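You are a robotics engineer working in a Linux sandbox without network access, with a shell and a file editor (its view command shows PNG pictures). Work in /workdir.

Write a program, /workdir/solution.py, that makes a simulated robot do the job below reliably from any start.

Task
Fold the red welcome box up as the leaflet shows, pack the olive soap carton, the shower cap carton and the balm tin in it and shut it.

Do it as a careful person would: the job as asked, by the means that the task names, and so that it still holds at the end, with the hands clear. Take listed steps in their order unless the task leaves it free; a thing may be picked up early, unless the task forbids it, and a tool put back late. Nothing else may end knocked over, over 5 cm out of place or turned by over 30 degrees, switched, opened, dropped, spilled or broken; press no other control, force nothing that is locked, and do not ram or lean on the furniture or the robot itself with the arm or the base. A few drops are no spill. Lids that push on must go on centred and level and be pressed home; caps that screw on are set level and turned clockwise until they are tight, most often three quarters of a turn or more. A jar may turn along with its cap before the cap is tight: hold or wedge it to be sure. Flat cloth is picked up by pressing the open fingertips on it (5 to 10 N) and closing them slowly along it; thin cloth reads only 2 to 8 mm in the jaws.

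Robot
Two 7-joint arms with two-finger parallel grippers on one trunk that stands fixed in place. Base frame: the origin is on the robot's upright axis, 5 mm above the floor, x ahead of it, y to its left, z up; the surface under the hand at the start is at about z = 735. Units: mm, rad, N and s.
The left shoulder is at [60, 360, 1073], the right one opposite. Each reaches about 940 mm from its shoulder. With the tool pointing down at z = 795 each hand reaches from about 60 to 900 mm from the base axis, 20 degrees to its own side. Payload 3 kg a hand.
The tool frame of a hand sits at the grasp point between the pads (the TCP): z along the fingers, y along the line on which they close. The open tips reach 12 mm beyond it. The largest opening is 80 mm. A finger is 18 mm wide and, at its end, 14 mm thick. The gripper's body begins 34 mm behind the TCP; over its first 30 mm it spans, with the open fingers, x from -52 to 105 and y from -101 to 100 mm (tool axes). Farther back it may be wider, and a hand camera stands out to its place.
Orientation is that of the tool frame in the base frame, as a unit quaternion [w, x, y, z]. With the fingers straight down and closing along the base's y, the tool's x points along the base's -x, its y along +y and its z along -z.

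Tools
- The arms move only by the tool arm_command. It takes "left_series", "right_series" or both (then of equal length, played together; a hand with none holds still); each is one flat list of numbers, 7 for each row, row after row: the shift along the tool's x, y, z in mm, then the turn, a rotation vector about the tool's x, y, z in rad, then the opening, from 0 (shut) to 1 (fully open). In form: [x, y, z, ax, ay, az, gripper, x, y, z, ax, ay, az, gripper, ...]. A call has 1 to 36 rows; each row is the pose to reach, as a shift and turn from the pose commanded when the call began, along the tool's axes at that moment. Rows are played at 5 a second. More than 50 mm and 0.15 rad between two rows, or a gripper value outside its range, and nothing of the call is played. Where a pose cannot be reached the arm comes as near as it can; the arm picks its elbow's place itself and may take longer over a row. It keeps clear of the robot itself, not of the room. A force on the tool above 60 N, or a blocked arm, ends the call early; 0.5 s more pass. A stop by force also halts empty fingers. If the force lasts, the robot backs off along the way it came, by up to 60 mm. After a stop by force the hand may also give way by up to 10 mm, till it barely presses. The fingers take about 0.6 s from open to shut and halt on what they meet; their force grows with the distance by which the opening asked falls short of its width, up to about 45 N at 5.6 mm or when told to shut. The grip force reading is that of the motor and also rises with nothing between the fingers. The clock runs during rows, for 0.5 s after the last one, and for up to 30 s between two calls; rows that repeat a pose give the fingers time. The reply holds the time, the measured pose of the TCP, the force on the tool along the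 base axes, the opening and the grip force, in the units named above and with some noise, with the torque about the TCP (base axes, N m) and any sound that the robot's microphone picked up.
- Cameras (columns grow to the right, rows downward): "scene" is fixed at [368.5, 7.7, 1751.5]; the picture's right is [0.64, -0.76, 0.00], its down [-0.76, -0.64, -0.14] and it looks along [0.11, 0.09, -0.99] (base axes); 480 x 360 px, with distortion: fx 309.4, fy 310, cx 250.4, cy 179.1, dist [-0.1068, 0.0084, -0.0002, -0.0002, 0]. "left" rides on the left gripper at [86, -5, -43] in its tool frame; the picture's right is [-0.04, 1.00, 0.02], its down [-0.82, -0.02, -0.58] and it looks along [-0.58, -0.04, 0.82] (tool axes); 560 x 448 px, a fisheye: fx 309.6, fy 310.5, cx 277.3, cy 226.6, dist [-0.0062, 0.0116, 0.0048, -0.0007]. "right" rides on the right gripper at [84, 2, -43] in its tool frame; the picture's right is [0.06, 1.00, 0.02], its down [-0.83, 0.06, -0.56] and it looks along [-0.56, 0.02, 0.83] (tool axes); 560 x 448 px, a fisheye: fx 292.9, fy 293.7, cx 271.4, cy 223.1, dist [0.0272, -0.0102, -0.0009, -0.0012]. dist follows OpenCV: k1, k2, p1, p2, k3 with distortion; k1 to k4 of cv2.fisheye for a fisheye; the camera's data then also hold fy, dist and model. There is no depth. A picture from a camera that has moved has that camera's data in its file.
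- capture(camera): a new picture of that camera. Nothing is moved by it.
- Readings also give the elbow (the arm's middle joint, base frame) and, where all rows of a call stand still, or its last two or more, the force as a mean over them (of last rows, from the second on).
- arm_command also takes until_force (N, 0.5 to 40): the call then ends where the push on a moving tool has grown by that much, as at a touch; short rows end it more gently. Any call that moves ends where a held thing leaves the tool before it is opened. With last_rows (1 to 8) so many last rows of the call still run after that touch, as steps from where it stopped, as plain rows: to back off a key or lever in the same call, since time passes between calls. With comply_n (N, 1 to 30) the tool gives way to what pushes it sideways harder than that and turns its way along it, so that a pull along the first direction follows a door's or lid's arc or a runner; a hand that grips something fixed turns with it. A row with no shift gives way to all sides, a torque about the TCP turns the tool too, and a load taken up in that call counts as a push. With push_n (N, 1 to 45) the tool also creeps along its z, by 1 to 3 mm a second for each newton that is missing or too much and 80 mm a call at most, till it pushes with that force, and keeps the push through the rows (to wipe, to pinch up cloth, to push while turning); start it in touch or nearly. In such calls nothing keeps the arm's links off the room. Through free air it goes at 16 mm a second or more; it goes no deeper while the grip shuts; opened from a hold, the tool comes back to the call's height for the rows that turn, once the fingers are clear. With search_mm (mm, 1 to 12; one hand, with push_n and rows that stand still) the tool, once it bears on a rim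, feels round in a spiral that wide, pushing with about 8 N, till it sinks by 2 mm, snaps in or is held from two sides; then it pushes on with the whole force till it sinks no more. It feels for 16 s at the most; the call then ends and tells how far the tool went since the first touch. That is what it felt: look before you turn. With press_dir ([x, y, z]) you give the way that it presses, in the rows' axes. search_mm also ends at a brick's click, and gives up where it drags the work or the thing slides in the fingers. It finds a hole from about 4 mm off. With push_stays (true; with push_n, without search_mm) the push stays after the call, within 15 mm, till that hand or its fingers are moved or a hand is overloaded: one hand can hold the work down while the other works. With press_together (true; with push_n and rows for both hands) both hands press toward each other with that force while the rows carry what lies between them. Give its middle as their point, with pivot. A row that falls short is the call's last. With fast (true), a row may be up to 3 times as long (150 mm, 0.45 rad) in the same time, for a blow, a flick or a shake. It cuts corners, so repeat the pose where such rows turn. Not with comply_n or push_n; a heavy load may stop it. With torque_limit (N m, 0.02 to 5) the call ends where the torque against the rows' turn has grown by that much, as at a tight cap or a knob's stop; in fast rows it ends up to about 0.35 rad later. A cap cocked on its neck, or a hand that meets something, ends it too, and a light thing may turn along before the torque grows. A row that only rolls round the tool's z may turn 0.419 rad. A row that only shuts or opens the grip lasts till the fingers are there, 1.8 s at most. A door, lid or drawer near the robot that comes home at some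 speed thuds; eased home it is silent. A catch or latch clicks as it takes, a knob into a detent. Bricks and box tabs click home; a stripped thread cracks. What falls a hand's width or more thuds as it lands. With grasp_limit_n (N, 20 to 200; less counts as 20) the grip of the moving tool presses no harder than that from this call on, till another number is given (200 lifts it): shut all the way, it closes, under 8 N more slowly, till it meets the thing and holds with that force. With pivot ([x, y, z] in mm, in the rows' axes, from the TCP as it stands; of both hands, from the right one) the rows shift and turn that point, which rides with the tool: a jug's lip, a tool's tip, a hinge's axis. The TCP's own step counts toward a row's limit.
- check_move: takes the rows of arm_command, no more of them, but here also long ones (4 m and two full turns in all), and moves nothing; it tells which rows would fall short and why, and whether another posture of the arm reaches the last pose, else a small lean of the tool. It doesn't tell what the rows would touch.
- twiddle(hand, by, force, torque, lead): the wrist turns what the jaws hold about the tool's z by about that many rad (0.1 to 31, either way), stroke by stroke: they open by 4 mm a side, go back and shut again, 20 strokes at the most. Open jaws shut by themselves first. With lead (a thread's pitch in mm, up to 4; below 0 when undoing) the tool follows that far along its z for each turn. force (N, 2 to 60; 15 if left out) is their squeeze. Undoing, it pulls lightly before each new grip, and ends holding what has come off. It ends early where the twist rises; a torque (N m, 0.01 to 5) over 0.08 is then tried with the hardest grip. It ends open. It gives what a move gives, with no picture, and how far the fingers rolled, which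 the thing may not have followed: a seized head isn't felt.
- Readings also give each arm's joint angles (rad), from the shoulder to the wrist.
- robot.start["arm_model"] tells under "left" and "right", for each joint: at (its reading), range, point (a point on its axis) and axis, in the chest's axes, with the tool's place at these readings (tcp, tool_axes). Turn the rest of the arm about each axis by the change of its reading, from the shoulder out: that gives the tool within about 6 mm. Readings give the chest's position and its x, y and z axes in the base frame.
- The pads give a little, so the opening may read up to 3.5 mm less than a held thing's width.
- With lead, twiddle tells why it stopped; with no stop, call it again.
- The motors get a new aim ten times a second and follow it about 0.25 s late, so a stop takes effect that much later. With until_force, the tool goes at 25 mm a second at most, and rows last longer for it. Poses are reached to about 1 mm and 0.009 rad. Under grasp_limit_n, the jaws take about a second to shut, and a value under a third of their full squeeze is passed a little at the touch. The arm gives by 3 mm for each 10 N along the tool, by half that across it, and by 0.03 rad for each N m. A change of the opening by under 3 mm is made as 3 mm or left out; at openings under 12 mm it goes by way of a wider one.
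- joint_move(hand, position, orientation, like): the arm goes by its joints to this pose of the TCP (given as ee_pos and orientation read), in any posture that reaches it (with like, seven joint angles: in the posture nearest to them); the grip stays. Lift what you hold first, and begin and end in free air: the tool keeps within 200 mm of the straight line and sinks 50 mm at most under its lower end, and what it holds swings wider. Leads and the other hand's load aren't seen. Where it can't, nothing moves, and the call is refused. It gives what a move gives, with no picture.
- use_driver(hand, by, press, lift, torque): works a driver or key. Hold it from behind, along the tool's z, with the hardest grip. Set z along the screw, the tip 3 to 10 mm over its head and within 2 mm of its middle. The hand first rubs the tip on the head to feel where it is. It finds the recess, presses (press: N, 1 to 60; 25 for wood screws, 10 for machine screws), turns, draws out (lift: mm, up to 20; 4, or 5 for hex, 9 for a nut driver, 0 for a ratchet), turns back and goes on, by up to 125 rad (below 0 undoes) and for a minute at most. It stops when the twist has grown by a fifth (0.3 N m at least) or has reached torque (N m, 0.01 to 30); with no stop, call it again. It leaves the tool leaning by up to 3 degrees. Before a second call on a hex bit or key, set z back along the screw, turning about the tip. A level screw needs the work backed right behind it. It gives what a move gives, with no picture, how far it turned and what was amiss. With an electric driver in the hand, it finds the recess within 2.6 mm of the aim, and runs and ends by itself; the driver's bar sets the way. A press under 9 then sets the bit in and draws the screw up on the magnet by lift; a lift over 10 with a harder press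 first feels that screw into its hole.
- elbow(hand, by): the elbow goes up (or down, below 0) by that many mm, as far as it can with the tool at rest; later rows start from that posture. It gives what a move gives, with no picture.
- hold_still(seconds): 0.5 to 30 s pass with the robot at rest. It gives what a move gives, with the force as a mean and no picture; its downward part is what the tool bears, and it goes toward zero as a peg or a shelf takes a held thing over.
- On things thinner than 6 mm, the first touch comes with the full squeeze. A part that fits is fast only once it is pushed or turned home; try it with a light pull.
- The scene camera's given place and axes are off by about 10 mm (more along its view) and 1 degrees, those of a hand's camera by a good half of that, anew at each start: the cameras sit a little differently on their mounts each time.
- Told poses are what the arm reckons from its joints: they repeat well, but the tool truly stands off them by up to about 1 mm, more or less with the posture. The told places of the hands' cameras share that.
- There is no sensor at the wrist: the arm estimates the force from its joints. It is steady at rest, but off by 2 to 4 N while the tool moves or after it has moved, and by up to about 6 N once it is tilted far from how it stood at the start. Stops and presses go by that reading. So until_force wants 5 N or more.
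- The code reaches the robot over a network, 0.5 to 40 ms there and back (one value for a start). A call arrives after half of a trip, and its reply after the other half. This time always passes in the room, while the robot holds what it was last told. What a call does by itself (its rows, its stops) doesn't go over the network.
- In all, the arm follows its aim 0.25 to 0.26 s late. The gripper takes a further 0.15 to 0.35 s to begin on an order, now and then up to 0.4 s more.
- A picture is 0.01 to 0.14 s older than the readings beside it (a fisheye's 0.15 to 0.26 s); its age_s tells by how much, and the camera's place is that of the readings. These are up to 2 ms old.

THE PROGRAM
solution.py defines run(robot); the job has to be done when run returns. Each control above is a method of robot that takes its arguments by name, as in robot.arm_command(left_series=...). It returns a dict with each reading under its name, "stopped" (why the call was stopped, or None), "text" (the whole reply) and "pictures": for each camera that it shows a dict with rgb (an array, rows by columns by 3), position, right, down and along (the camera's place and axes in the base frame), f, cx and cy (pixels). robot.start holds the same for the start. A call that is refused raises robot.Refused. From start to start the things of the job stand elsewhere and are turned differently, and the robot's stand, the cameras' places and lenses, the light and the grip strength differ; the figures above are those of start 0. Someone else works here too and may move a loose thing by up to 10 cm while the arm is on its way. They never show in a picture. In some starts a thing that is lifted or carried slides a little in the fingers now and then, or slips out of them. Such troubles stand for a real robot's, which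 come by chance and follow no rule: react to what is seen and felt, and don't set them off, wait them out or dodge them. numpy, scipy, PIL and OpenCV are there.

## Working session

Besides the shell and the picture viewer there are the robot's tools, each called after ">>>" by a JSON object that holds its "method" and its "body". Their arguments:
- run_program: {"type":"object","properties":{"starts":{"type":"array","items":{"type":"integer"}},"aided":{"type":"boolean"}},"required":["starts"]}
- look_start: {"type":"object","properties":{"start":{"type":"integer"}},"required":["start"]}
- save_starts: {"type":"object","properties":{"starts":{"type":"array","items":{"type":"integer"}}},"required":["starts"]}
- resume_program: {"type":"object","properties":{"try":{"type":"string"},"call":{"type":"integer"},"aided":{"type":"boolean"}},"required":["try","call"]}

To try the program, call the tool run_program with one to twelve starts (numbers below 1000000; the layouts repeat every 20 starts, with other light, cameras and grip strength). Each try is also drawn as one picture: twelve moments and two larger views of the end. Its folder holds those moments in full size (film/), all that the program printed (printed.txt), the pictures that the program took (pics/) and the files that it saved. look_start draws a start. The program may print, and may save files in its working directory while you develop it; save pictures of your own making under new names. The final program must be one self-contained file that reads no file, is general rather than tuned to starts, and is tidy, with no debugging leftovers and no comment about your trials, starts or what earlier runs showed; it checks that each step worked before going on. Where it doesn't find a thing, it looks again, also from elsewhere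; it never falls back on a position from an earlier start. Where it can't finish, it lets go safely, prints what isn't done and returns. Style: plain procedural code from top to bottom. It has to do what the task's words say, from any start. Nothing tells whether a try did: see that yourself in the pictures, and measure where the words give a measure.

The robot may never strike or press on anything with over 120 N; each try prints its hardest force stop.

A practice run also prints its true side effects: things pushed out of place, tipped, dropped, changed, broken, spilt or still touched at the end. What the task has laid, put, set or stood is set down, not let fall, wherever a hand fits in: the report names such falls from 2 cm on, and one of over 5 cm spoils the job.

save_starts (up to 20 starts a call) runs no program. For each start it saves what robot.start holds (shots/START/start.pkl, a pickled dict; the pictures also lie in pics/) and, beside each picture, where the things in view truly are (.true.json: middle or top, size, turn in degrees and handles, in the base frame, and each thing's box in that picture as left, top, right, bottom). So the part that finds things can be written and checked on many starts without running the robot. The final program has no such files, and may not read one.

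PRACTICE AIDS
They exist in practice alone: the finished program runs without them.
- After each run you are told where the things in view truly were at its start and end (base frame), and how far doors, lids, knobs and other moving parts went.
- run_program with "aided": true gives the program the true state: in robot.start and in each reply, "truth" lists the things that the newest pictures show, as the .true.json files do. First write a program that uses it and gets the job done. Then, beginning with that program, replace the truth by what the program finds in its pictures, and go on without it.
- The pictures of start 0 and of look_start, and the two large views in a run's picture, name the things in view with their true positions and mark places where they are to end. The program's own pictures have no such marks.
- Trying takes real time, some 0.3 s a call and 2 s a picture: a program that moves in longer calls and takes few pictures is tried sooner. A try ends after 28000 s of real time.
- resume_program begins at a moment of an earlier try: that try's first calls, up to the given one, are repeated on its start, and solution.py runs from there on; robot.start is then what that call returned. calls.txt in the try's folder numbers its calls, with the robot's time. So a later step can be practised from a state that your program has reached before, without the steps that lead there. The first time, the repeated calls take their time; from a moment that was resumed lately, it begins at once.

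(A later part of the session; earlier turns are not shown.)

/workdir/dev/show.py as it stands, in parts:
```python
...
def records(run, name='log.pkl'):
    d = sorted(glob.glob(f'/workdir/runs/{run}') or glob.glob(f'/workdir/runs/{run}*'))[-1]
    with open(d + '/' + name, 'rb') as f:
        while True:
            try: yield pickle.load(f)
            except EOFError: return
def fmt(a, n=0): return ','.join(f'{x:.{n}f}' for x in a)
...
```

>>> {"method": "run_program", "body": {"starts": [0,1,5,6,8,23], "aided": true}}

```text
start 0: the program ran to its end; ended at 30 s after 21 calls; force stops 1, the hardest at 66 N; side effects: none; picture: runs/040_start0/film.png
truly, at the start (base frame, mm): red welcome box middle [495.0, 364.0, 736.0], turned -160.0 degrees; olive soap carton middle [521.0, -55.0, 750.0], turned 176.0 degrees; red welcome box inside top [496.0, 363.0, 738.0], turned -160.0 degrees; shower cap carton middle [558.0, -138.0, 748.0], turned 170.0 degrees; balm tin middle [443.0, -22.0, 748.0], turned 136.0 degrees; toiletries tray middle [506.0, -62.0, 741.0], turned 38.0 degrees; red welcome box left side middle [600.0, 403.0, 736.0], turned to -0.0 degrees (shut 90.0, open 0.0); red welcome box front wall middle [463.0, 451.0, 736.0], turned to -0.0 degrees (shut 90.0, open 0.0); red welcome box back wall middle [527.0, 278.0, 736.0], turned to -0.0 degrees (shut 90.0, open 0.0); red welcome box left back ear middle [632.0, 317.0, 736.0], turned to 0.0 degrees (shut 90.0, open 0.0); red welcome box left front ear middle [568.0, 490.0, 736.0], turned to -0.0 degrees (shut 90.0, open 0.0); red welcome box wall top middle [453.0, 478.0, 736.0], turned to -0.0 degrees (shut 90.0, open 0.0); red welcome box right side middle [390.0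, 325.0, 736.0], turned to -0.0 degrees (shut 90.0, open 0.0); red welcome box inner wall middle [443.0, 504.0, 736.0], turned to -0.0 degrees (shut 90.0, open 0.0); red welcome box right back ear middle [422.0, 239.0, 736.0], turned to 0.0 degrees (shut 90.0, open 0.0); red welcome box right front ear middle [358.0, 412.0, 736.0], turned to -0.0 degrees (shut 90.0, open 0.0)
truly, at the end (base frame, mm): red welcome box middle [497.0, 372.0, 736.0], turned -164.0 degrees; olive soap carton middle [521.0, -55.0, 750.0], turned 176.0 degrees; red welcome box inside top [498.0, 370.0, 738.0], turned -164.0 degrees; shower cap carton middle [558.0, -138.0, 748.0], turned 170.0 degrees; balm tin middle [443.0, -22.0, 748.0], turned 136.0 degrees; red welcome box lid flap middle [569.0, 120.0, 736.0], turned to -0.0 degrees (shut 90.0, open 0.0); red welcome box inner wall middle [457.0, 516.0, 736.0], turned to -0.0 degrees (shut 90.0, open 0.0); red welcome box wall top middle [464.0, 488.0, 736.0], turned to -0.0 degrees (shut 90.0, open 0.0); red welcome box front wall middle [472.0, 461.0, 736.0], turned to 0.0 degrees (shut 90.0, open 0.0); red welcome box left front ear middle [580.0, 491.0, 736.0], turned to 0.0 degrees (shut 90.0, open 0.0); red welcome box lid middle [546.0, 199.0, 736.0], turned to 0.0 degrees (shut 90.0, open 0.0); red welcome box left lid wing middle [644.0, 224.0, 736.0], turned to 0.0 degrees (shut 90.0, open 0.0); red welcome box right lid wing middle [450.0, 169.0, 736.0], turned to 0.0 degrees (shut 90.0, open 0.0); red welcome box right front ear middle [364.0, 430.0, 736.0], turned to 0.0 degrees (shut 90.0, open 0.0); toiletries tray middle [506.0, -62.0, 741.0], turned 38.0 degrees; red welcome box left side middle [605.0, 402.0, 736.0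], turned to 0.0 degrees (shut 90.0, open 0.0)
truly, parts that move: red welcome box left side turns from 90 (shut) to 0 (open) degrees: -0 at the start, -0 to -0 on the way, 0 at the end; red welcome box front wall turns from 90 (shut) to 0 (open) degrees: -0 at the start, -0 to -0 on the way, 0 at the end; red welcome box back wall turns from 90 (shut) to 0 (open) degrees: -0 at the start, -0 to -0 on the way, -0 at the end; red welcome box left back ear turns from 90 (shut) to 0 (open) degrees: 0 at the start, 0 to 0 on the way, 0 at the end; red welcome box left front ear turns from 90 (shut) to 0 (open) degrees: -0 at the start, -0 to -0 on the way, 0 at the end; red welcome box wall top turns from 90 (shut) to 0 (open) degrees: -0 at the start, -0 to -0 on the way, -0 at the end; red welcome box right side turns from 90 (shut) to 0 (open) degrees: -0 at the start, -0 to -0 on the way, -0 at the end; red welcome box inner wall turns from 90 (shut) to 0 (open) degrees: -0 at the start, -0 to -0 on the way, -0 at the end
Not yet done: turn it to the hands - a hand met something on its way

start 1: the program ran to its end; ended at 301 s after 144 calls; force stops 0; side effects: none; picture: runs/040_start1/film.png
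truly, at the start (base frame, mm): red welcome box middle [469.0, 268.0, 738.0], turned -10.0 degrees; olive soap carton middle [461.0, -18.0, 751.0], turned -38.0 degrees; red welcome box inside top [469.0, 270.0, 740.0], turned -10.0 degrees; shower cap carton middle [384.0, -62.0, 750.0], turned -19.0 degrees; balm tin middle [541.0, -16.0, 749.0], turned -73.0 degrees; toiletries tray middle [468.0, -37.0, 743.0], turned -66.0 degrees; red welcome box right back ear middle [595.0, 339.0, 738.0], turned to 0.0 degrees (shut 90.0, open 0.0); red welcome box right lid wing middle [600.0, 430.0, 738.0], turned to 0.0 degrees (shut 90.0, open 0.0); red welcome box back wall middle [485.0, 359.0, 738.0], turned to -0.0 degrees (shut 90.0, open 0.0); red welcome box lid middle [500.0, 445.0, 738.0], turned to -0.0 degrees (shut 90.0, open 0.0); red welcome box right side middle [580.0, 249.0, 738.0], turned to -0.0 degrees (shut 90.0, open 0.0); red welcome box inner wall middle [444.0, 121.0, 738.0], turned to -0.0 degrees (shut 90.0, open 0.0); red welcome box lid flap middle [514.0, 526.0, 738.0], turned to 0.0 degrees (shut 90.0, open 0.0); box leaflet middle [766.0, 214.0, 870.0], turned -98.0 degrees; red welcome box wall top middle [448.0, 149.0, 738.0], turned to -0.0 degrees (shut 90.0, open 0.0); red welcome box left lid wing middle [401.0, 465.0, 738.0], turned to 0.0 degrees (shut 90.0, open 0.0)
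truly, at the end (base frame, mm): red welcome box middle [423.0, 270.0, 738.0], turned -10.0 degrees; olive soap carton middle [461.0, -18.0, 751.0], turned -38.0 degrees; red welcome box inside top [423.0, 271.0, 740.0], turned -10.0 degrees; shower cap carton middle [384.0, -62.0, 750.0], turned -19.0 degrees; balm tin middle [541.0, -16.0, 749.0], turned -73.0 degrees; red welcome box wall top middle [412.0, 207.0, 790.0], turned to 88.7 degrees (shut 90.0, open 0.0); red welcome box right back ear middle [492.0, 324.0, 764.0], turned to 86.1 degrees (shut 90.0, open 0.0); red welcome box left side middle [337.0, 284.0, 764.0], turned to 89.2 degrees (shut 90.0, open 0.0); red welcome box right lid wing middle [554.0, 432.0, 739.0], turned to 0.6 degrees (shut 90.0, open 0.0); red welcome box front wall middle [412.0, 204.0, 764.0], turned to 89.4 degrees (shut 90.0, open 0.0); red welcome box inner wall middle [413.0, 211.0, 764.0], turned to 90.5 degrees (shut 90.0, open 0.0); red welcome box right side middle [509.0, 255.0, 764.0], turned to 89.2 degrees (shut 90.0, open 0.0); red welcome box back wall middle [439.0, 361.0, 738.0], turned to 0.0 degrees (shut 90.0, open 0.0); red welcome box lid middle [454.0, 446.0, 738.0], turned to -0.0 degrees (shut 90.0, open 0.0); red welcome box left back ear middle [377.0, 344.0, 764.0], turned to 86.0 degrees (shut 90.0, open 0.0); red welcome box lid flap middle [468.0, 527.0, 738.0], turned to 0.0 degrees (shut 90.0, open 0.0)
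truly, parts that move: red welcome box right back ear turns from 90 (shut) to 0 (open) degrees: 0 at the start, -1.6 to 152.7 on the way, 86.1 at the end; red welcome box right lid wing turns from 90 (shut) to 0 (open) degrees: 0 at the start, 0 to 0.6 on the way, 0.6 at the end; red welcome box back wall turns from 90 (shut) to 0 (open) degrees: -0 at the start, -0.7 to 0.5 on the way, 0 at the end; red welcome box lid turns from 90 (shut) to 0 (open) degrees: -0 at the start, -0 to -0 on the way, -0 at the end; red welcome box right side turns from 90 (shut) to 0 (open) degrees: -0 at the start, -0 to 135.2 on the way, 89.2 at the end; red welcome box inner wall turns from 90 (shut) to 0 (open) degrees: -0 at the start, -0 to 109.4 on the way, 90.5 at the end; red welcome box lid flap turns from 90 (shut) to 0 (open) degrees: 0 at the start, 0 to 0 on the way, 0 at the end; red welcome box wall top turns from 90 (shut) to 0 (open) degrees: -0 at the start, -0 to 97 on the way, 88.7 at the end

start 5: the program ran to its end; ended at 331 s after 167 calls; force stops 0; side effects: none; picture: runs/040_start5/film.png
truly, at the start (base frame, mm): red welcome box middle [571.0, 240.0, 732.0], turned -6.0 degrees; olive soap carton middle [733.0, -164.0, 744.0], turned -75.0 degrees; red welcome box inside top [571.0, 241.0, 734.0], turned -6.0 degrees; shower cap carton middle [643.0, -167.0, 744.0], turned 122.0 degrees; balm tin middle [574.0, -179.0, 744.0], turned -84.0 degrees; fire extinguisher middle [736.0, -398.0, 899.0], turned 173.0 degrees; red welcome box left side middle [460.0, 252.0, 732.0], turned to -0.0 degrees (shut 90.0, open 0.0); red welcome box left back ear middle [470.0, 343.0, 732.0], turned to 0.0 degrees (shut 90.0, open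 0.0); red welcome box left front ear middle [449.0, 160.0, 732.0], turned to -0.0 degrees (shut 90.0, open 0.0); red welcome box back wall middle [581.0, 331.0, 732.0], turned to -0.0 degrees (shut 90.0, open 0.0); red welcome box front wall middle [561.0, 148.0, 732.0], turned to -0.0 degrees (shut 90.0, open 0.0); red welcome box wall top middle [557.0, 119.0, 732.0], turned to -0.0 degrees (shut 90.0, open 0.0); red welcome box inner wall middle [554.0, 91.0, 732.0], turned to -0.0 degrees (shut 90.0, open 0.0); red welcome box left lid wing middle [491.0, 432.0, 732.0], turned to 0.0 degrees (shut 90.0, open 0.0); red welcome box lid middle [591.0, 418.0, 732.0], turned to -0.0 degrees (shut 90.0, open 0.0); red welcome box right side middle [682.0, 227.0, 732.0], turned to -0.0 degrees (shut 90.0, open 0.0)
truly, at the end (base frame, mm): red welcome box middle [566.0, 161.0, 732.0], turned -2.0 degrees; olive soap carton middle [729.0, -160.0, 744.0], turned -78.0 degrees; red welcome box inside top [566.0, 163.0, 734.0], turned -2.0 degrees; shower cap carton middle [640.0, -158.0, 744.0], turned 119.0 degrees; balm tin middle [570.0, -167.0, 744.0], turned -87.0 degrees; red welcome box right back ear middle [631.0, 223.0, 762.0], turned to 86.8 degrees (shut 90.0, open 0.0); red welcome box left front ear middle [501.0, 98.0, 763.0], turned to 86.1 degrees (shut 90.0, open 0.0); red welcome box left side middle [475.0, 165.0, 757.0], turned to 79.6 degrees (shut 90.0, open 0.0); red welcome box right side middle [657.0, 158.0, 757.0], turned to 80.0 degrees (shut 90.0, open 0.0); red welcome box right lid wing middle [674.0, 339.0, 732.0], turned to 0.5 degrees (shut 90.0, open 0.0); red welcome box back wall middle [569.0, 253.0, 732.0], turned to -0.0 degrees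 (shut 90.0, open 0.0); red welcome box lid middle [573.0, 340.0, 732.0], turned to 0.0 degrees (shut 90.0, open 0.0); red welcome box left back ear middle [505.0, 228.0, 762.0], turned to 86.9 degrees (shut 90.0, open 0.0); red welcome box front wall middle [562.0, 69.0, 732.0], turned to 0.0 degrees (shut 90.0, open 0.0); red welcome box wall top middle [561.0, 40.0, 732.0], turned to 0.0 degrees (shut 90.0, open 0.0); box leaflet middle [841.0, 165.0, 863.0], turned -94.0 degrees
truly, parts that move: red welcome box left side turns from 90 (shut) to 0 (open) degrees: -0 at the start, -0 to 134.4 on the way, 79.6 at the end; red welcome box left back ear turns from 90 (shut) to 0 (open) degrees: 0 at the start, -0.5 to 153.6 on the way, 86.9 at the end; red welcome box left front ear turns from 90 (shut) to 0 (open) degrees: -0 at the start, -0.5 to 152.7 on the way, 86.1 at the end; red welcome box back wall turns from 90 (shut) to 0 (open) degrees: -0 at the start, -0.3 to 0.2 on the way, -0 at the end; red welcome box front wall turns from 90 (shut) to 0 (open) degrees: -0 at the start, -0 to 0.7 on the way, 0 at the end; red welcome box wall top turns from 90 (shut) to 0 (open) degrees: -0 at the start, -0 to -0 on the way, 0 at the end; red welcome box inner wall turns from 90 (shut) to 0 (open) degrees: -0 at the start, -0 to -0 on the way, 0 at the end; red welcome box left lid wing turns from 90 (shut) to 0 (open) degrees: 0 at the start, 0 to 0 on the way, 0 at the end
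Not yet done: fold and lock the front wall

start 6: the program ran to its end; ended at 51 s after 31 calls; force stops 1, the hardest at 67 N; side effects: none; picture: runs/040_start6/film.png
truly, at the start (base frame, mm): red welcome box middle [564.0, 238.0, 742.0], turned -168.0 degrees; olive soap carton middle [622.0, -251.0, 754.0], turned 123.0 degrees; red welcome box inside top [565.0, 237.0, 743.0], turned -168.0 degrees; shower cap carton middle [703.0, -271.0, 753.0], turned -88.0 degrees; balm tin middle [562.0, -171.0, 753.0], turned -33.0 degrees; red welcome box right side middle [454.0, 216.0, 742.0], turned to -0.0 degrees (shut 90.0, open 0.0); red welcome box right front ear middle [436.0, 306.0, 742.0], turned to -0.0 degrees (shut 90.0, open 0.0); red welcome box front wall middle [546.0, 329.0, 742.0], turned to -0.0 degrees (shut 90.0, open 0.0); red welcome box wall top middle [540.0, 357.0, 742.0], turned to -0.0 degrees (shut 90.0, open 0.0); red welcome box inner wall middle [534.0, 385.0, 742.0], turned to -0.0 degrees (shut 90.0, open 0.0); red welcome box right back ear middle [473.0, 126.0, 742.0], turned to 0.0 degrees (shut 90.0, open 0.0); red welcome box back wall middle [583.0, 148.0, 742.0], turned to -0.0 degrees (shut 90.0, open 0.0); red welcome box left side middle [674.0, 261.0, 742.0], turned to -0.0 degrees (shut 90.0, open 0.0); red welcome box left front ear middle [655.0, 352.0, 742.0], turned to -0.0 degrees (shut 90.0, open 0.0); toiletries tray middle [625.0, -229.0, 747.0], turned 66.0 degrees; red welcome box right lid wing middle [502.0, 39.0, 742.0], turned to 0.0 degrees (shut 90.0, open 0.0)
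truly, at the end (base frame, mm): red welcome box middle [531.0, 193.0, 742.0], turned 138.0 degrees; olive soap carton middle [622.0, -251.0, 754.0], turned 123.0 degrees; red welcome box inside top [530.0, 192.0, 743.0], turned 138.0 degrees; shower cap carton middle [703.0, -271.0, 753.0], turned -88.0 degrees; balm tin middle [562.0, -171.0, 753.0], turned -33.0 degrees; red welcome box right front ear middle [508.0, 337.0, 742.0], turned to 0.0 degrees (shut 90.0, open 0.0); red welcome box left lid wing middle [485.0, -10.0, 742.0], turned to -0.0 degrees (shut 90.0, open 0.0); red welcome box left back ear middle [554.0, 50.0, 742.0], turned to 0.0 degrees (shut 90.0, open 0.0); red welcome box right side middle [447.0, 268.0, 742.0], turned to -0.0 degrees (shut 90.0, open 0.0); red welcome box lid middle [412.0, 59.0, 742.0], turned to 0.0 degrees (shut 90.0, open 0.0); red welcome box front wall middle [592.0, 262.0, 742.0], turned to 0.0 degrees (shut 90.0, open 0.0); red welcome box back wall middle [469.0, 124.0, 742.0], turned to -0.0 degrees (shut 90.0, open 0.0); red welcome box wall top middle [611.0, 284.0, 742.0], turned to -0.0 degrees (shut 90.0, open 0.0); red welcome box inner wall middle [630.0, 305.0, 742.0], turned to 0.0 degrees (shut 90.0, open 0.0); red welcome box left side middle [615.0, 119.0, 742.0], turned to 0.0 degrees (shut 90.0, open 0.0); red welcome box lid flap middle [357.0, -2.0, 742.0], turned to 0.0 degrees (shut 90.0, open 0.0)
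truly, parts that move: red welcome box right side turns from 90 (shut) to 0 (open) degrees: -0 at the start, -0 to -0 on the way, -0 at the end; red welcome box right front ear turns from 90 (shut) to 0 (open) degrees: -0 at the start, -0 to -0 on the way, 0 at the end; red welcome box front wall turns from 90 (shut) to 0 (open) degrees: -0 at the start, -0 to -0 on the way, 0 at the end; red welcome box wall top turns from 90 (shut) to 0 (open) degrees: -0 at the start, -0 to -0 on the way, -0 at the end; red welcome box inner wall turns from 90 (shut) to 0 (open) degrees: -0 at the start, -0 to -0 on the way, 0 at the end; red welcome box right back ear turns from 90 (shut) to 0 (open) degrees: 0 at the start, 0 to 0 on the way, 0 at the end; red welcome box back wall turns from 90 (shut) to 0 (open) degrees: -0 at the start, -0 to -0 on the way, -0 at the end; red welcome box left side turns from 90 (shut) to 0 (open) degrees: -0 at the start, -0 to -0 on the way, 0 at the end
Not yet done: turn it to the hands - a hand met something on its way

start 8: the program ran to its end; ended at 325 s after 158 calls; force stops 0; side effects: none; picture: runs/040_start8/film.png
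truly, at the start (base frame, mm): red welcome box middle [686.0, 209.0, 741.0], turned 158.0 degrees; olive soap carton middle [622.0, -185.0, 754.0], turned -103.0 degrees; red welcome box inside top [685.0, 208.0, 742.0], turned 158.0 degrees; shower cap carton middle [533.0, -172.0, 752.0], turned 102.0 degrees; balm tin middle [707.0, -176.0, 752.0], turned -24.0 degrees; red welcome box right side middle [582.0, 252.0, 741.0], turned to -0.0 degrees (shut 90.0, open 0.0); red welcome box right front ear middle [618.0, 337.0, 741.0], turned to -0.0 degrees (shut 90.0, open 0.0); red welcome box right back ear middle [547.0, 167.0, 741.0], turned to 0.0 degrees (shut 90.0, open 0.0); red welcome box front wall middle [721.0, 294.0, 741.0], turned to -0.0 degrees (shut 90.0, open 0.0); red welcome box back wall middle [650.0, 124.0, 741.0], turned to -0.0 degrees (shut 90.0, open 0.0); red welcome box wall top middle [732.0, 321.0, 741.0], turned to -0.0 degrees (shut 90.0, open 0.0); red welcome box inner wall middle [743.0, 347.0, 741.0], turned to -0.0 degrees (shut 90.0, open 0.0); red welcome box left side middle [789.0, 166.0, 741.0], turned to -0.0 degrees (shut 90.0, open 0.0); red welcome box right lid wing middle [523.0, 79.0, 741.0], turned to 0.0 degrees (shut 90.0, open 0.0); red welcome box lid middle [617.0, 44.0, 741.0], turned to -0.0 degrees (shut 90.0, open 0.0); red welcome box left front ear middle [825.0, 252.0, 741.0], turned to -0.0 degrees (shut 90.0, open 0.0)
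truly, at the end (base frame, mm): red welcome box middle [603.0, 172.0, 741.0], turned 25.0 degrees; olive soap carton middle [622.0, -185.0, 754.0], turned -103.0 degrees; red welcome box inside top [602.0, 173.0, 742.0], turned 25.0 degrees; shower cap carton middle [533.0, -172.0, 752.0], turned 102.0 degrees; balm tin middle [707.0, -176.0, 752.0], turned -24.0 degrees; red welcome box left side middle [524.0, 135.0, 766.0], turned to 89.2 degrees (shut 90.0, open 0.0); red welcome box right side middle [681.0, 209.0, 766.0], turned to 89.2 degrees (shut 90.0, open 0.0); red welcome box right back ear middle [628.0, 255.0, 767.0], turned to 87.2 degrees (shut 90.0, open 0.0); red welcome box left back ear middle [522.0, 206.0, 767.0], turned to 85.7 degrees (shut 90.0, open 0.0); red welcome box wall top middle [630.0, 114.0, 792.0], turned to 89.1 degrees (shut 90.0, open 0.0); red welcome box inner wall middle [628.0, 118.0, 767.0], turned to 90.1 degrees (shut 90.0, open 0.0); red welcome box front wall middle [631.0, 111.0, 766.0], turned to 89.4 degrees (shut 90.0, open 0.0); red welcome box right lid wing middle [616.0, 380.0, 741.0], turned to 0.2 degrees (shut 90.0, open 0.0); red welcome box back wall middle [563.0, 255.0, 741.0], turned to -0.0 degrees (shut 90.0, open 0.0); red welcome box lid middle [526.0, 334.0, 741.0], turned to -0.0 degrees (shut 90.0, open 0.0); red welcome box left lid wing middle [434.0, 294.0, 741.0], turned to 0.0 degrees (shut 90.0, open 0.0)
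truly, parts that move: red welcome box right side turns from 90 (shut) to 0 (open) degrees: -0 at the start, -0.1 to 135.7 on the way, 89.2 at the end; red welcome box right front ear turns from 90 (shut) to 0 (open) degrees: -0 at the start, -2.5 to 150.2 on the way, 89.6 at the end; red welcome box right back ear turns from 90 (shut) to 0 (open) degrees: 0 at the start, -2.5 to 154.1 on the way, 87.2 at the end; red welcome box front wall turns from 90 (shut) to 0 (open) degrees: -0 at the start, -0 to 90.6 on the way, 89.4 at the end; red welcome box back wall turns from 90 (shut) to 0 (open) degrees: -0 at the start, -0.5 to 0.1 on the way, -0 at the end; red welcome box wall top turns from 90 (shut) to 0 (open) degrees: -0 at the start, -0 to 93.2 on the way, 89.1 at the end; red welcome box inner wall turns from 90 (shut) to 0 (open) degrees: -0 at the start, -0 to 110.4 on the way, 90.1 at the end; red welcome box left side turns from 90 (shut) to 0 (open) degrees: -0 at the start, -0 to 135.7 on the way, 89.2 at the end

start 23: the program ran to its end; ended at 302 s after 149 calls; force stops 0; side effects: none; picture: runs/040_start23/film.png
truly, at the start (base frame, mm): red welcome box middle [461.0, 357.0, 734.0], turned 8.0 degrees; olive soap carton middle [429.0, -38.0, 748.0], turned 5.0 degrees; red welcome box inside top [461.0, 359.0, 736.0], turned 8.0 degrees; shower cap carton middle [400.0, -103.0, 746.0], turned 88.0 degrees; balm tin middle [392.0, -197.0, 746.0], turned -33.0 degrees; fire extinguisher middle [663.0, -349.0, 899.0], turned -178.0 degrees; red welcome box right side middle [572.0, 372.0, 734.0], turned to -0.0 degrees (shut 90.0, open 0.0); red welcome box right front ear middle [585.0, 281.0, 734.0], turned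 to -0.0 degrees (shut 90.0, open 0.0); box leaflet middle [743.0, 155.0, 866.0], turned -97.0 degrees; red welcome box right back ear middle [560.0, 463.0, 734.0], turned to 0.0 degrees (shut 90.0, open 0.0); red welcome box front wall middle [474.0, 266.0, 734.0], turned to -0.0 degrees (shut 90.0, open 0.0); red welcome box wall top middle [478.0, 237.0, 734.0], turned to -0.0 degrees (shut 90.0, open 0.0); red welcome box inner wall middle [481.0, 209.0, 734.0], turned to -0.0 degrees (shut 90.0, open 0.0); red welcome box back wall middle [449.0, 449.0, 734.0], turned to -0.0 degrees (shut 90.0, open 0.0); red welcome box right lid wing middle [537.0, 551.0, 734.0], turned to 0.0 degrees (shut 90.0, open 0.0); toiletries tray middle [412.0, -105.0, 739.0], turned 163.0 degrees
truly, at the end (base frame, mm): red welcome box middle [420.0, 257.0, 734.0], turned -11.0 degrees; olive soap carton middle [429.0, -38.0, 748.0], turned 5.0 degrees; red welcome box inside top [420.0, 258.0, 736.0], turned -11.0 degrees; shower cap carton middle [400.0, -103.0, 746.0], turned 88.0 degrees; balm tin middle [392.0, -197.0, 746.0], turned -33.0 degrees; red welcome box inner wall middle [404.0, 179.0, 795.0], turned to 76.6 degrees (shut 90.0, open 0.0); red welcome box right back ear middle [494.0, 308.0, 764.0], turned to 86.7 degrees (shut 90.0, open 0.0); red welcome box left front ear middle [346.0, 205.0, 764.0], turned to 85.2 degrees (shut 90.0, open 0.0); red welcome box wall top middle [400.0, 160.0, 778.0], turned to 18.0 degrees (shut 90.0, open 0.0); red welcome box left side middle [331.0, 275.0, 760.0], turned to 80.7 degrees (shut 90.0, open 0.0); red welcome box right lid wing middle [555.0, 416.0, 735.0], turned to 0.5 degrees (shut 90.0, open 0.0); red welcome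 box front wall middle [404.0, 176.0, 755.0], turned to 52.0 degrees (shut 90.0, open 0.0); red welcome box right side middle [509.0, 239.0, 760.0], turned to 80.4 degrees (shut 90.0, open 0.0); red welcome box back wall middle [438.0, 347.0, 734.0], turned to 0.1 degrees (shut 90.0, open 0.0); red welcome box lid middle [455.0, 433.0, 734.0], turned to -0.2 degrees (shut 90.0, open 0.0); red welcome box left back ear middle [371.0, 333.0, 764.0], turned to 86.3 degrees (shut 90.0, open 0.0)
truly, parts that move: red welcome box right side turns from 90 (shut) to 0 (open) degrees: -0 at the start, -0 to 135.1 on the way, 80.4 at the end; red welcome box right front ear turns from 90 (shut) to 0 (open) degrees: -0 at the start, -1.6 to 151 on the way, 84.7 at the end; red welcome box right back ear turns from 90 (shut) to 0 (open) degrees: 0 at the start, -1.6 to 153.8 on the way, 86.7 at the end; red welcome box front wall turns from 90 (shut) to 0 (open) degrees: -0 at the start, -0 to 90.5 on the way, 52 at the end; red welcome box wall top turns from 90 (shut) to 0 (open) degrees: -0 at the start, -0 to 35.7 on the way, 18 at the end; red welcome box inner wall turns from 90 (shut) to 0 (open) degrees: -0 at the start, -0 to 128.2 on the way, 76.6 at the end; red welcome box back wall turns from 90 (shut) to 0 (open) degrees: -0 at the start, -1.9 to 0.2 on the way, 0.1 at the end; red welcome box right lid wing turns from 90 (shut) to 0 (open) degrees: 0 at the start, 0 to 0.6 on the way, 0.5 at the end
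Not yet done: fold and lock the front wall
```

```bash
cd /workdir; cat > dev/lg.sh <<'E'
#!/bin/bash
# lg.sh RUN [pattern]
for d in /workdir/runs/$1*; do echo "== $(basename $d)"; grep -E "${2:-look|push|Error|^# (pick|down)}" $d/log.txt | sed 's/^# //; s/^look //; s/wrong 0/w/; s/share 0/s/; s/\.0\([],]\)/\1/g; s/True/E/g; s/False/t/g' | cut -c1-170; done
E
chmod +x dev/lg.sh; dev/lg.sh 040 'look lay|push'; python3 dev/show.py 040_start0 17-21 | cut -c1-300;  python3 dev/show.py 040_start6 27-31 | cut -c1-300; python3 - <<'E'
import sys; sys.path.insert(0,'dev')
from show import *
for run,n in (('040_start0',21),('040_start6',31),('039_start8',66)):
  for r in records(run):
    if r['n'] in (n-1,n): print(r['stopped'] if r['n']==n else '', fmt(r['left_joint angles'],2), fmt(r['right_joint angles'],2))
E
```

```text
== 040_start0
push [([-47, -174], E), ([-27, 286], E)] -19
    push_blank(*best_push(sliding_way(goal, FLAT_NEEDS)))
  File "solution.py", line 755, in push_blank
== 040_start1
push [([126, 191], E), ([-136, -93], E)] 65
lay_out w.015 s.93 0.93 x=465(-11,0) y=277(+7,0) yaw=54(+1,0)
== 040_start23
push [([136, 85], E), ([-136, -93], E)] 47
lay_out w.008 s.86 0.86 x=430(+8,0) y=298(-6,0) yaw=55
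== 040_start5
push [([136, 67], E), ([-82, -152], E)] 66
lay_out w.007 s.82 0.83 x=502(+17,+1) y=156(-8,-1) yaw=60
push [([134, 105], E), ([-138, -6], E)] 5
lay_out w.009 s.82 0.82 x=514(+4,+1) y=141(-1,-1) yaw=64(+1,0)
== 040_start6
push [([-47, -174], E), ([-75, 251], E)] -48
lay_out w.004 s.91 0.91 x=534(+22,0) y=204(-8,+1) yaw=149(-5,0)
push [([136, -99], E), ([-121, 165], E)] -50
    push_blank(*best_push(sliding_way(goal, FLAT_NEEDS)))
  File "solution.py", line 755, in push_blank
== 040_start8
push [([-12, -174], E), ([-126, 185], E)] -27
lay_out w.006 s.88 0.88 x=664(+1,+2) y=189(-1,+1) yaw=132(-1,0)
push [([138, -59], E), ([-136, 79], E)] -56
lay_out w.009 s.91 0.91 x=636(-14,+2) y=137(+4,0) yaw=76(-1,0)
push [([138, -59], E), ([-138, 30], E)] -11
lay_out w.006 s.93 0.93 x=614(0,+2) y=131(+1,0) yaw=65(0,0)
== lay_out
17 t22 L(-47.6,-189.9,32.1)F(0,0,0)w0.0 R(-26.4,300.7,32.3)F(1,-1,1)w0.0 box(0,1,0,0)
18 t24 L(-47.1,-189.5,12.4)F(0,0,0) R(-26.7,300.9,12.5)F(0,-2,2)
19 t26 L(-47.5,-189.7,-0.7)F(0,-1,1) STOP 
20 t29 R(-26.1,300.8,-0.5)F(0,-1,1) STOP 
21 t30 L(-67.7,-187.0,-0.5)F(-1,1,-1) R(-7.4,288.1,-0.7)F(3,-1,4) box(-5,-5,-5,0) STOP stopped in row 5 (left hand): the force on the tool passed i
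== lay_out
27 t44 L(150.4,-99.4,32.3)F(0,2,-1)w0.0 R(-134.5,158.5,31.8)F(-1,2,1)w0.0 box(-1,1,0,0)
28 t45 L(151.3,-98.8,12.1)F(3,1,0) R(-135.0,158.5,12.1)F(-1,3,1)
29 t47 L(151.0,-99.3,0.7)F(3,1,3) STOP 
30 t49 R(-134.8,158.2,0.3)F(-1,1,1) STOP 
31 t51 L(121.7,-114.7,0.9)F(0,1,0)w7.8 R(-105.9,186.5,0.7)F(0,2,1) box(-3,11,-10,0) STOP stopped in row 7 (left hand): the force on the tool passed i
 -0.17,0.49,-0.19,2.46,0.44,0.22,-1.98 0.73,1.00,-0.08,1.38,0.09,0.77,-1.30
stopped in row 5 (left hand): the force on the tool passed its limit at 66 N (the readings are from after the stop); the commanded pose is now the measured one -0.17,0.52,-0.20,2.40,0.39,0.25,-2.02 0.77,0.96,-0.09,1.47,0.10,0.71,-1.20
 -0.01,0.38,-0.01,2.68,-0.01,0.08,-0.56 0.95,0.77,-0.33,1.88,0.44,0.56,0.40
stopped in row 7 (left hand): the force on the tool passed its limit at 67 N (the readings are from after the stop); the commanded pose is now the measured one -0.04,0.42,0.02,2.57,-0.07,0.15,-0.66 1.02,0.70,-0.35,2.03,0.49,0.49,0.54
 0.18,0.57,0.10,2.25,0.25,0.27,-1.37 0.41,0.85,0.15,1.75,0.11,0.30,-0.65
stopped in row 4 (left hand): the force on the tool passed its limit at 62 N (the readings are from after the stop); the commanded pose is now the measured one 0.17,0.59,0.09,2.20,0.24,0.31,-1.38 0.41,0.82,0.15,1.83,0.11,0.26,-0.65
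```

```bash
cd /workdir && for s in 5 23 1 8; do python3 dev/show.py 040_start$s fold_front | cut -c1-200 | sed -n '7,30p' | head -$([ $s = 5 ] && echo 9 || echo 21); done; dev/lg.sh 040 'look fold'
```

```text
118 t247 L(90.6,-88.0,30.0)F(-1,1,4) box(24,-24,-64,0)
119 t251 R(-0.2,-226.3,27.5)F(-1,-1,0) box(-1,2,0,0)
120 t253 l(86.2,34.4,30.0)F(0,-4,6) R(0.3,-227.1,11.9)F(-1,-1,8)
121 t254 R(0.1,-227.0,11.8)F(-1,0,1) STOP 
122 t256 R(0.3,-212.9,12.2)F(0,-2,3)
123 t259 R(0.1,-202.3,35.7)F(-1,-1,-1)
124 t262 R(-0.2,-165.0,54.7)F(0,-1,1)
125 t267 R(28.0,-69.9,55.8)F(-1,-1,0)
126 t273 R(28.7,-43.4,53.3)F(0,-1,0)w42.8 FE+89
109 t229 L(8.5,-87.1,29.5)F(-1,-2,3) box(-62,-25,-64,0)
110 t234 R(0.2,-227.3,26.8)F(1,-2,1) box(0,-2,0,0)
111 t235 R(-0.5,-227.1,7.2)F(1,1,1)
112 t237 R(-0.2,-226.7,0.7)F(0,0,1) STOP 
113 t239 R(0.1,-216.0,0.9)F(-1,-12,4)w68.0 box(1,1,0,0)
114 t242 l(87.8,38.9,30.7)F(1,9,-1) R(-0.4,-209.1,24.7)F(-3,-11,0) box(1,3,-1,0) FW5 WT9 IW8
115 t245 R(0.1,-168.6,44.6)F(1,-4,4)w69.4 box(1,1,0,0) FW0 WT27 IW64
116 t250 R(28.8,-72.2,48.1)F(0,-1,5)w70.4 box(-1,-1,0,0) FE+90 FE-93 FW90 IW62
117 t256 R(28.4,-47.6,43.6)F(-2,-7,5)w44.2 box(0,0,0,0) IW75
118 t258 L(87.2,34.1,29.7)F(-1,-3,1)w29.9 box(0,1,0,0) S+88
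119 t259 L(85.9,86.7,148.0)F(-1,-1,-1) S+87
120 t265 R(28.1,-50.7,33.7)F(-2,0,12)w30.3 box(0,3,0,0) S+84 S-84 FE-90 WT26 IW111
121 t268 R(28.3,-46.4,13.6)F(1,-1,4)w40.5 box(0,2,0,0) WT23 IW114
122 t272 R(27.8,-59.9,12.6)F(0,0,0)w31.3 box(0,-6,0,-3) S+86 S-86 WT30 IW124 BW-2
123 t273 R(27.9,-59.9,12.6)F(0,0,0) box(0,-5,-1,-3) IW126
124 t275 R(27.8,-59.9,12.5)F(0,0,0)w30.3
125 t276 R(27.9,-59.9,12.5)F(0,0,0)
126 t277 R(28.3,-59.1,12.1)F(-2,-4,13) box(1,-4,-1,-3)
127 t278 R(28.6,-57.8,12.2)F(-3,-9,29) box(2,-2,-1,-3)
128 t279 R(28.8,-57.4,12.2)F(-6,-9,33)
129 t280 R(29.0,-57.2,12.2)F(-5,-8,32)
109 t234 L(28.7,-38.5,29.5)F(-2,0,-2) box(-39,25,-65,0)
110 t238 R(0.3,-227.7,26.8)F(-2,-2,1) box(1,0,0,0)
111 t239 R(-0.1,-227.4,7.6)F(0,0,0)
112 t242 R(0.1,-226.8,-0.3)F(-2,0,1) STOP 
113 t243 R(-0.1,-215.3,-0.2)F(-2,-9,4)w69.3 box(1,2,0,0)
114 t246 l(88.2,38.1,30.3)F(-1,8,-2) R(-0.8,-208.1,23.1)F(-4,-10,2) box(2,5,0,0) FW6 WT8 IW8
115 t249 R(-0.6,-167.1,43.4)F(-2,-3,3)w69.9 box(1,2,0,0) FW0 WT69 IW17
116 t255 R(28.6,-71.1,47.3)F(-2,0,6) box(1,0,0,0) S-82 FE+90 FE-105 FW88 WT66 IW14
117 t261 R(28.9,-46.2,42.6)F(-2,-5,6)w42.9 box(1,1,0,0) S-89 FE+91 FE-106 FW90 WT81
118 t262 L(87.0,33.8,29.5)F(1,-1,-3)w29.6 box(1,3,0,0) S+89
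119 t264 L(87.4,87.4,148.3)F(0,-2,-2)
120 t269 R(28.2,-51.5,28.2)F(1,1,5)w26.4 box(0,5,0,0) S+90 FE+90 FE-90 FW89 WT97 IW50
121 t272 R(28.8,-45.7,12.6)F(-1,-2,3)w38.6 box(0,3,0,0) FE+90 FE-90 IW47
122 t275 R(28.7,-57.5,13.6)F(-1,4,4)w15.4 box(0,2,0,1) S+88 FW90 WT73 IW97
123 t277 R(28.9,-59.6,12.6)F(-2,1,2)w9.0 box(0,4,0,0) WT71 IW109
124 t278 R(28.0,-58.7,11.3)F(1,0,2)w13.0 box(0,3,0,0) WT73 IW106
125 t280 R(28.1,-58.8,11.3)F(1,0,2)w9.3 box(0,4,0,0) WT75
126 t281 R(28.3,-58.2,11.2)F(-4,-6,17) box(0,5,0,0)
127 t282 R(28.3,-58.0,11.3)F(-5,-11,31)
128 t283 R(28.4,-58.0,11.3)F(-6,-12,32)
129 t284 R(28.0,-59.1,11.3)F(0,0,1)w13.0 box(0,4,0,0) WT76 IW103
128 t262 L(112.0,-6.7,29.9)F(-1,1,0) box(25,25,-40,0)
129 t266 R(-0.4,-227.0,27.4)F(0,1,0) box(0,2,0,0)
130 t267 R(0.3,-227.7,7.2)F(-1,0,2)
131 t269 R(0.7,-226.7,1.0)F(1,0,3) STOP 
132 t271 R(0.1,-213.9,0.9)F(-1,-5,2)w69.4 box(0,4,0,0)
133 t274 R(-0.2,-207.9,25.4)F(-1,-8,2) box(0,6,0,0) FW7 WT6 IW6
134 t277 R(0.7,-167.0,45.0)F(-1,-4,5) FW0 WT67 IW16
135 t282 R(28.9,-69.4,47.7)F(-1,-1,6)w70.2 box(-1,3,0,0) S-83 FE+89 FE-104 FW86 WT71 IW14
136 t288 R(28.7,-44.8,44.8)F(1,-1,7)w42.9 S-89 FE+92 FE-112 FW91 WT82
137 t290 L(86.2,34.5,29.6)F(-3,0,0)w30.0 r(28.6,-44.7,44.5)F(1,-1,7)
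138 t292 L(86.0,86.1,148.9)F(-3,-2,-2) WT83
139 t296 R(27.9,-49.5,29.5)F(0,-1,3)w27.7 box(-1,4,0,0) S+89 FE-92 FW90 WT88 IW54 STOP stopped in row 19 (right hand): the held thing left the tool
140 t298 R(29.0,-49.2,29.7)F(-2,-1,3)w26.1 box(-1,7,0,0) FE+90 FE-90 FW88 WT93 STOP stopped in row 2 (right hand): the held thing left the tool;
141 t301 R(27.9,-45.0,11.9)F(0,0,3)w38.2 box(0,6,0,0) WT92 IW57
142 t305 R(28.5,-59.1,13.2)F(0,1,3)w17.2 box(0,0,0,0) FW90 WT76 IW93
143 t307 R(29.0,-60.2,12.9)F(-1,-1,3)w9.4 box(0,3,0,0) S-88 WT70 IW110
144 t308 R(28.5,-59.2,12.3)F(-1,-1,1)w12.9 box(0,2,0,0) IW106
145 t310 R(28.5,-59.3,12.3)F(-1,0,1)w9.4 box(0,4,0,0) WT73 IW107
146 t311 R(28.6,-59.1,12.2)F(-10,-3,16)
147 t312 R(29.8,-58.7,9.5)F(-11,-4,24) WT78 IW103
148 t314 R(30.2,-58.7,9.2)F(-17,-5,33) WT80 IW100 | heard: click, click
== 040_start0
== 040_start1
fold_sides w.014 s.80 0.80 x=465(0,+1) y=278(-1,0) yaw=54 S+=80(-1,+1) S-=80(-1,+1)
fold_ears w.013 s.83 0.83 x=465 y=278(0,0) yaw=55(0,0) FE+=86(-1,+3) FE-=86(-1,+3) BE+=87(-2,-1) BE-=87(-2,-1) S+=70(0,+1) S-=80(0,0)
fold_front w.004 s.88 0.88 x=423(-1,-1) y=270(-10,0) yaw=-10(0,0) FW=89(+1,-1)
== 040_start23
fold_sides w.008 s.78 0.78 x=431(-1,0) y=299(-1,-1) yaw=54(0,0) S+=80(-1,+1) S-=80(-2,+3)
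fold_ears w.008 s.82 0.82 x=430(0,-1) y=299(0,-1) yaw=54(0,0) FE+=86(-1,+2) FE-=86(-1,0) BE+=87(-2,0) BE-=87(-2,+1) S+=73(-3,+1) S-=81(-1,+2)
fold_front w.019 s.35 0.64 x=420(-6,-1) y=257(-21,0) yaw=-11(+1,0) FW=52(+38,0)
== 040_start5
fold_sides w.008 s.71 0.71 x=515(0,+2) y=141(-1,-1) yaw=64(0,0) S+=80(-1,+3) S-=79(-1,0)
fold_ears w.005 s.76 0.76 x=516(+1,+2) y=141(0,-2) yaw=64 FE+=86(-1,+4) FE-=86(-2,+3) BE+=87(-2,-2) BE-=87(-2,-1) S+=69(+1,+1) S-=80(0,+1)
fold_front w.088 s.60 0.57 x=566(-16,0) y=161(-13,-1) yaw=-2(+2,0) FW=0(+90,+91)
== 040_start6
== 040_start8
fold_sides w.007 s.93 0.93 x=615(+1,+2) y=132(0,0) yaw=65(0,0) S+=80(-2,+4) S-=80(-2,+3)
fold_ears w.007 s.92 0.92 x=615(+2,+3) y=133(-1,0) yaw=66(-1,0) FE+=86(-2,+3) FE-=85(0,+3) BE+=88(-3,-2) BE-=86(-1,-2) S+=71(-1,+3) S-=81(-1,+3)
fold_front w.005 s.86 0.86 x=602(+4,+1) y=172(-8,-1) yaw=25(0,0) FW=89(+1,+2)
```

```bash
cd /workdir && G=1 python3 dev/show.py 040_start1 129-141 | cut -c1-170;  G=1 python3 dev/show.py 040_start8 148-155 | cut -c1-170
```

```text
== fold_front
129 t284 R(28.0,-59.1,11.3)F(0,0,1)w13.0 box(0,4,0,0) S+89 S-89 FE+90 FE-90 BE+86 BE-86 FW90 WT76 IW103 [R.body~FE+:6 R.body~FW:6 R.body~WT:2 R.body~IW:4 R.cam~S-:4 R.cam
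130 t286 R(28.0,-59.1,11.3)F(0,0,2)w9.3 WT78 [R.body~FE+:6 R.body~FW:6 R.body~WT:3 R.body~IW:4 R.cam~S-:4 R.cam~FE-:5 R.cam~FW:4 R.cam~WT:1 R.cam~IW:3]
131 t287 R(28.2,-58.5,11.3)F(-3,-7,17) box(0,5,0,0) [R.body~FE+:6 R.body~FW:6 R.body~WT:3 R.body~IW:4 R.cam~S-:4 R.cam~FW:4 R.cam~WT:1 R.cam~IW:3]
132 t288 R(28.5,-57.8,11.0)F(-7,-14,33) WT79 [R.body~FE+:6 R.body~WT:2 R.body~IW:4 R.cam~S-:4 R.cam~FE-:4 R.cam~FW:3 R.cam~WT:1 R.cam~IW:2]
133 t289 R(28.9,-57.7,9.3)F(-7,-17,38) IW101 [R.body~FE+:4 R.body~FW:3 R.body~WT:1 R.body~IW:2 R.cam~S-:2 R.cam~FE-:2 R.cam~FW:2 R.cam~WT:-1 R.cam~IW:0] | heard: click, c
134 t290 R(29.0,-57.8,8.3)F(-8,-16,40) WT80 [R.body~FW:2 R.body~WT:-0 R.body~IW:1 R.cam~S-:2 R.cam~FE-:1 R.cam~FW:1 R.cam~WT:-2 R.cam~IW:-1]
135 t291 R(28.5,-55.4,11.0)F(0,0,0)w20.3 box(-1,7,0,0) IW99 [R.body~FE+:6 R.body~FW:5 R.body~WT:2 R.body~IW:4 R.cam~S-:5 R.cam~FE-:4 R.cam~FW:4 R.cam~IW:3]
136 t293 R(29.0,-53.9,8.3)F(-4,-2,9) [R.body~FE+:3 R.body~FW:2 R.body~WT:-0 R.body~IW:1 R.cam~S-:3 R.cam~FE-:1 R.cam~FW:1 R.cam~WT:-2 R.cam~IW:-1]
137 t294 R(28.9,-52.7,7.2)F(-8,-4,20) WT88 IW91 [R.body~FE+:2 R.body~FW:1 R.body~WT:-0 R.body~IW:1 R.cam~S-:3 R.cam~FE-:0 R.cam~FW:-1 R.cam~WT:-2 R.cam~IW:-1]
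138 t295 R(29.0,-52.5,7.2)F(-9,-7,27) FW91 [R.body~FE+:3 R.body~WT:-0 R.body~IW:1 R.cam~S-:3 R.cam~FW:-0 R.cam~WT:-2 R.cam~IW:-0]
139 t296 R(28.1,-46.2,12.9)F(-2,-1,2)w60.3 box(-1,10,0,0) FW89 [R.body~FE+:8 R.body~FW:7 R.body~WT:5 R.body~IW:7 R.cam~S-:6 R.cam~FW:6 R.cam~WT:4 R.cam~IW:6]
140 t298 R(28.0,-45.2,113.6)F(-2,0,0) [L.block~R.body:21]
141 t300 L(86.4,142.9,170.8)F(-2,0,0)w80.0 R(-107.2,-86.2,169.3)F(-1,1,2)w80.0
== fold_front
148 t314 R(30.2,-58.7,9.2)F(-17,-5,33)w9.4 box(0,4,0,0) S+89 S-89 FE+90 FE-90 BE+87 BE-86 FW90 WT80 IW100 [R.body~FE+:3 R.body~FW:2 R.body~WT:-1 R.body~IW:1 R.cam~S-:3 R.
149 t315 R(28.7,-55.5,12.4)F(-1,0,1)w20.3 box(1,4,0,0) IW98 [R.body~FE+:6 R.body~FW:5 R.body~WT:3 R.body~IW:4 R.cam~S-:5 R.cam~FE-:5 R.cam~FW:5 R.cam~WT:2 R.cam~IW:3]
150 t316 R(29.5,-54.9,9.2)F(-6,-1,9) WT82 [R.body~FE+:3 R.body~FW:2 R.body~WT:-0 R.body~IW:1 R.cam~S-:3 R.cam~FE-:1 R.cam~FW:0 R.cam~WT:-2 R.cam~IW:-1]
151 t317 R(29.9,-53.5,8.4)F(-13,-1,22) WT88 IW91 [R.body~FE+:2 R.body~FW:1 R.body~WT:-0 R.body~IW:1 R.cam~S-:2 R.cam~FE-:0 R.cam~FW:-1 R.cam~WT:-2 R.cam~IW:-1]
152 t318 R(30.0,-53.6,8.4)F(-16,-2,27) [R.body~WT:-0 R.cam~S-:2 R.cam~FE-:0 R.cam~FW:-1 R.cam~WT:-3 R.cam~IW:-1]
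153 t319 R(28.1,-45.3,14.0)F(0,0,1)w60.5 box(0,9,0,0) [R.body~FE+:8 R.body~FW:7 R.body~WT:5 R.body~IW:7 R.cam~S-:6 R.cam~FE-:7 R.cam~FW:6 R.cam~WT:4 R.cam~IW:6]
154 t321 R(28.8,-44.8,113.9)F(0,0,1) [L.block~R.body:19]
155 t324 L(141.0,70.7,170.9)F(-2,0,-2)w80.0 R(-147.9,-7.0,169.3)F(-1,0,0)w80.0
```

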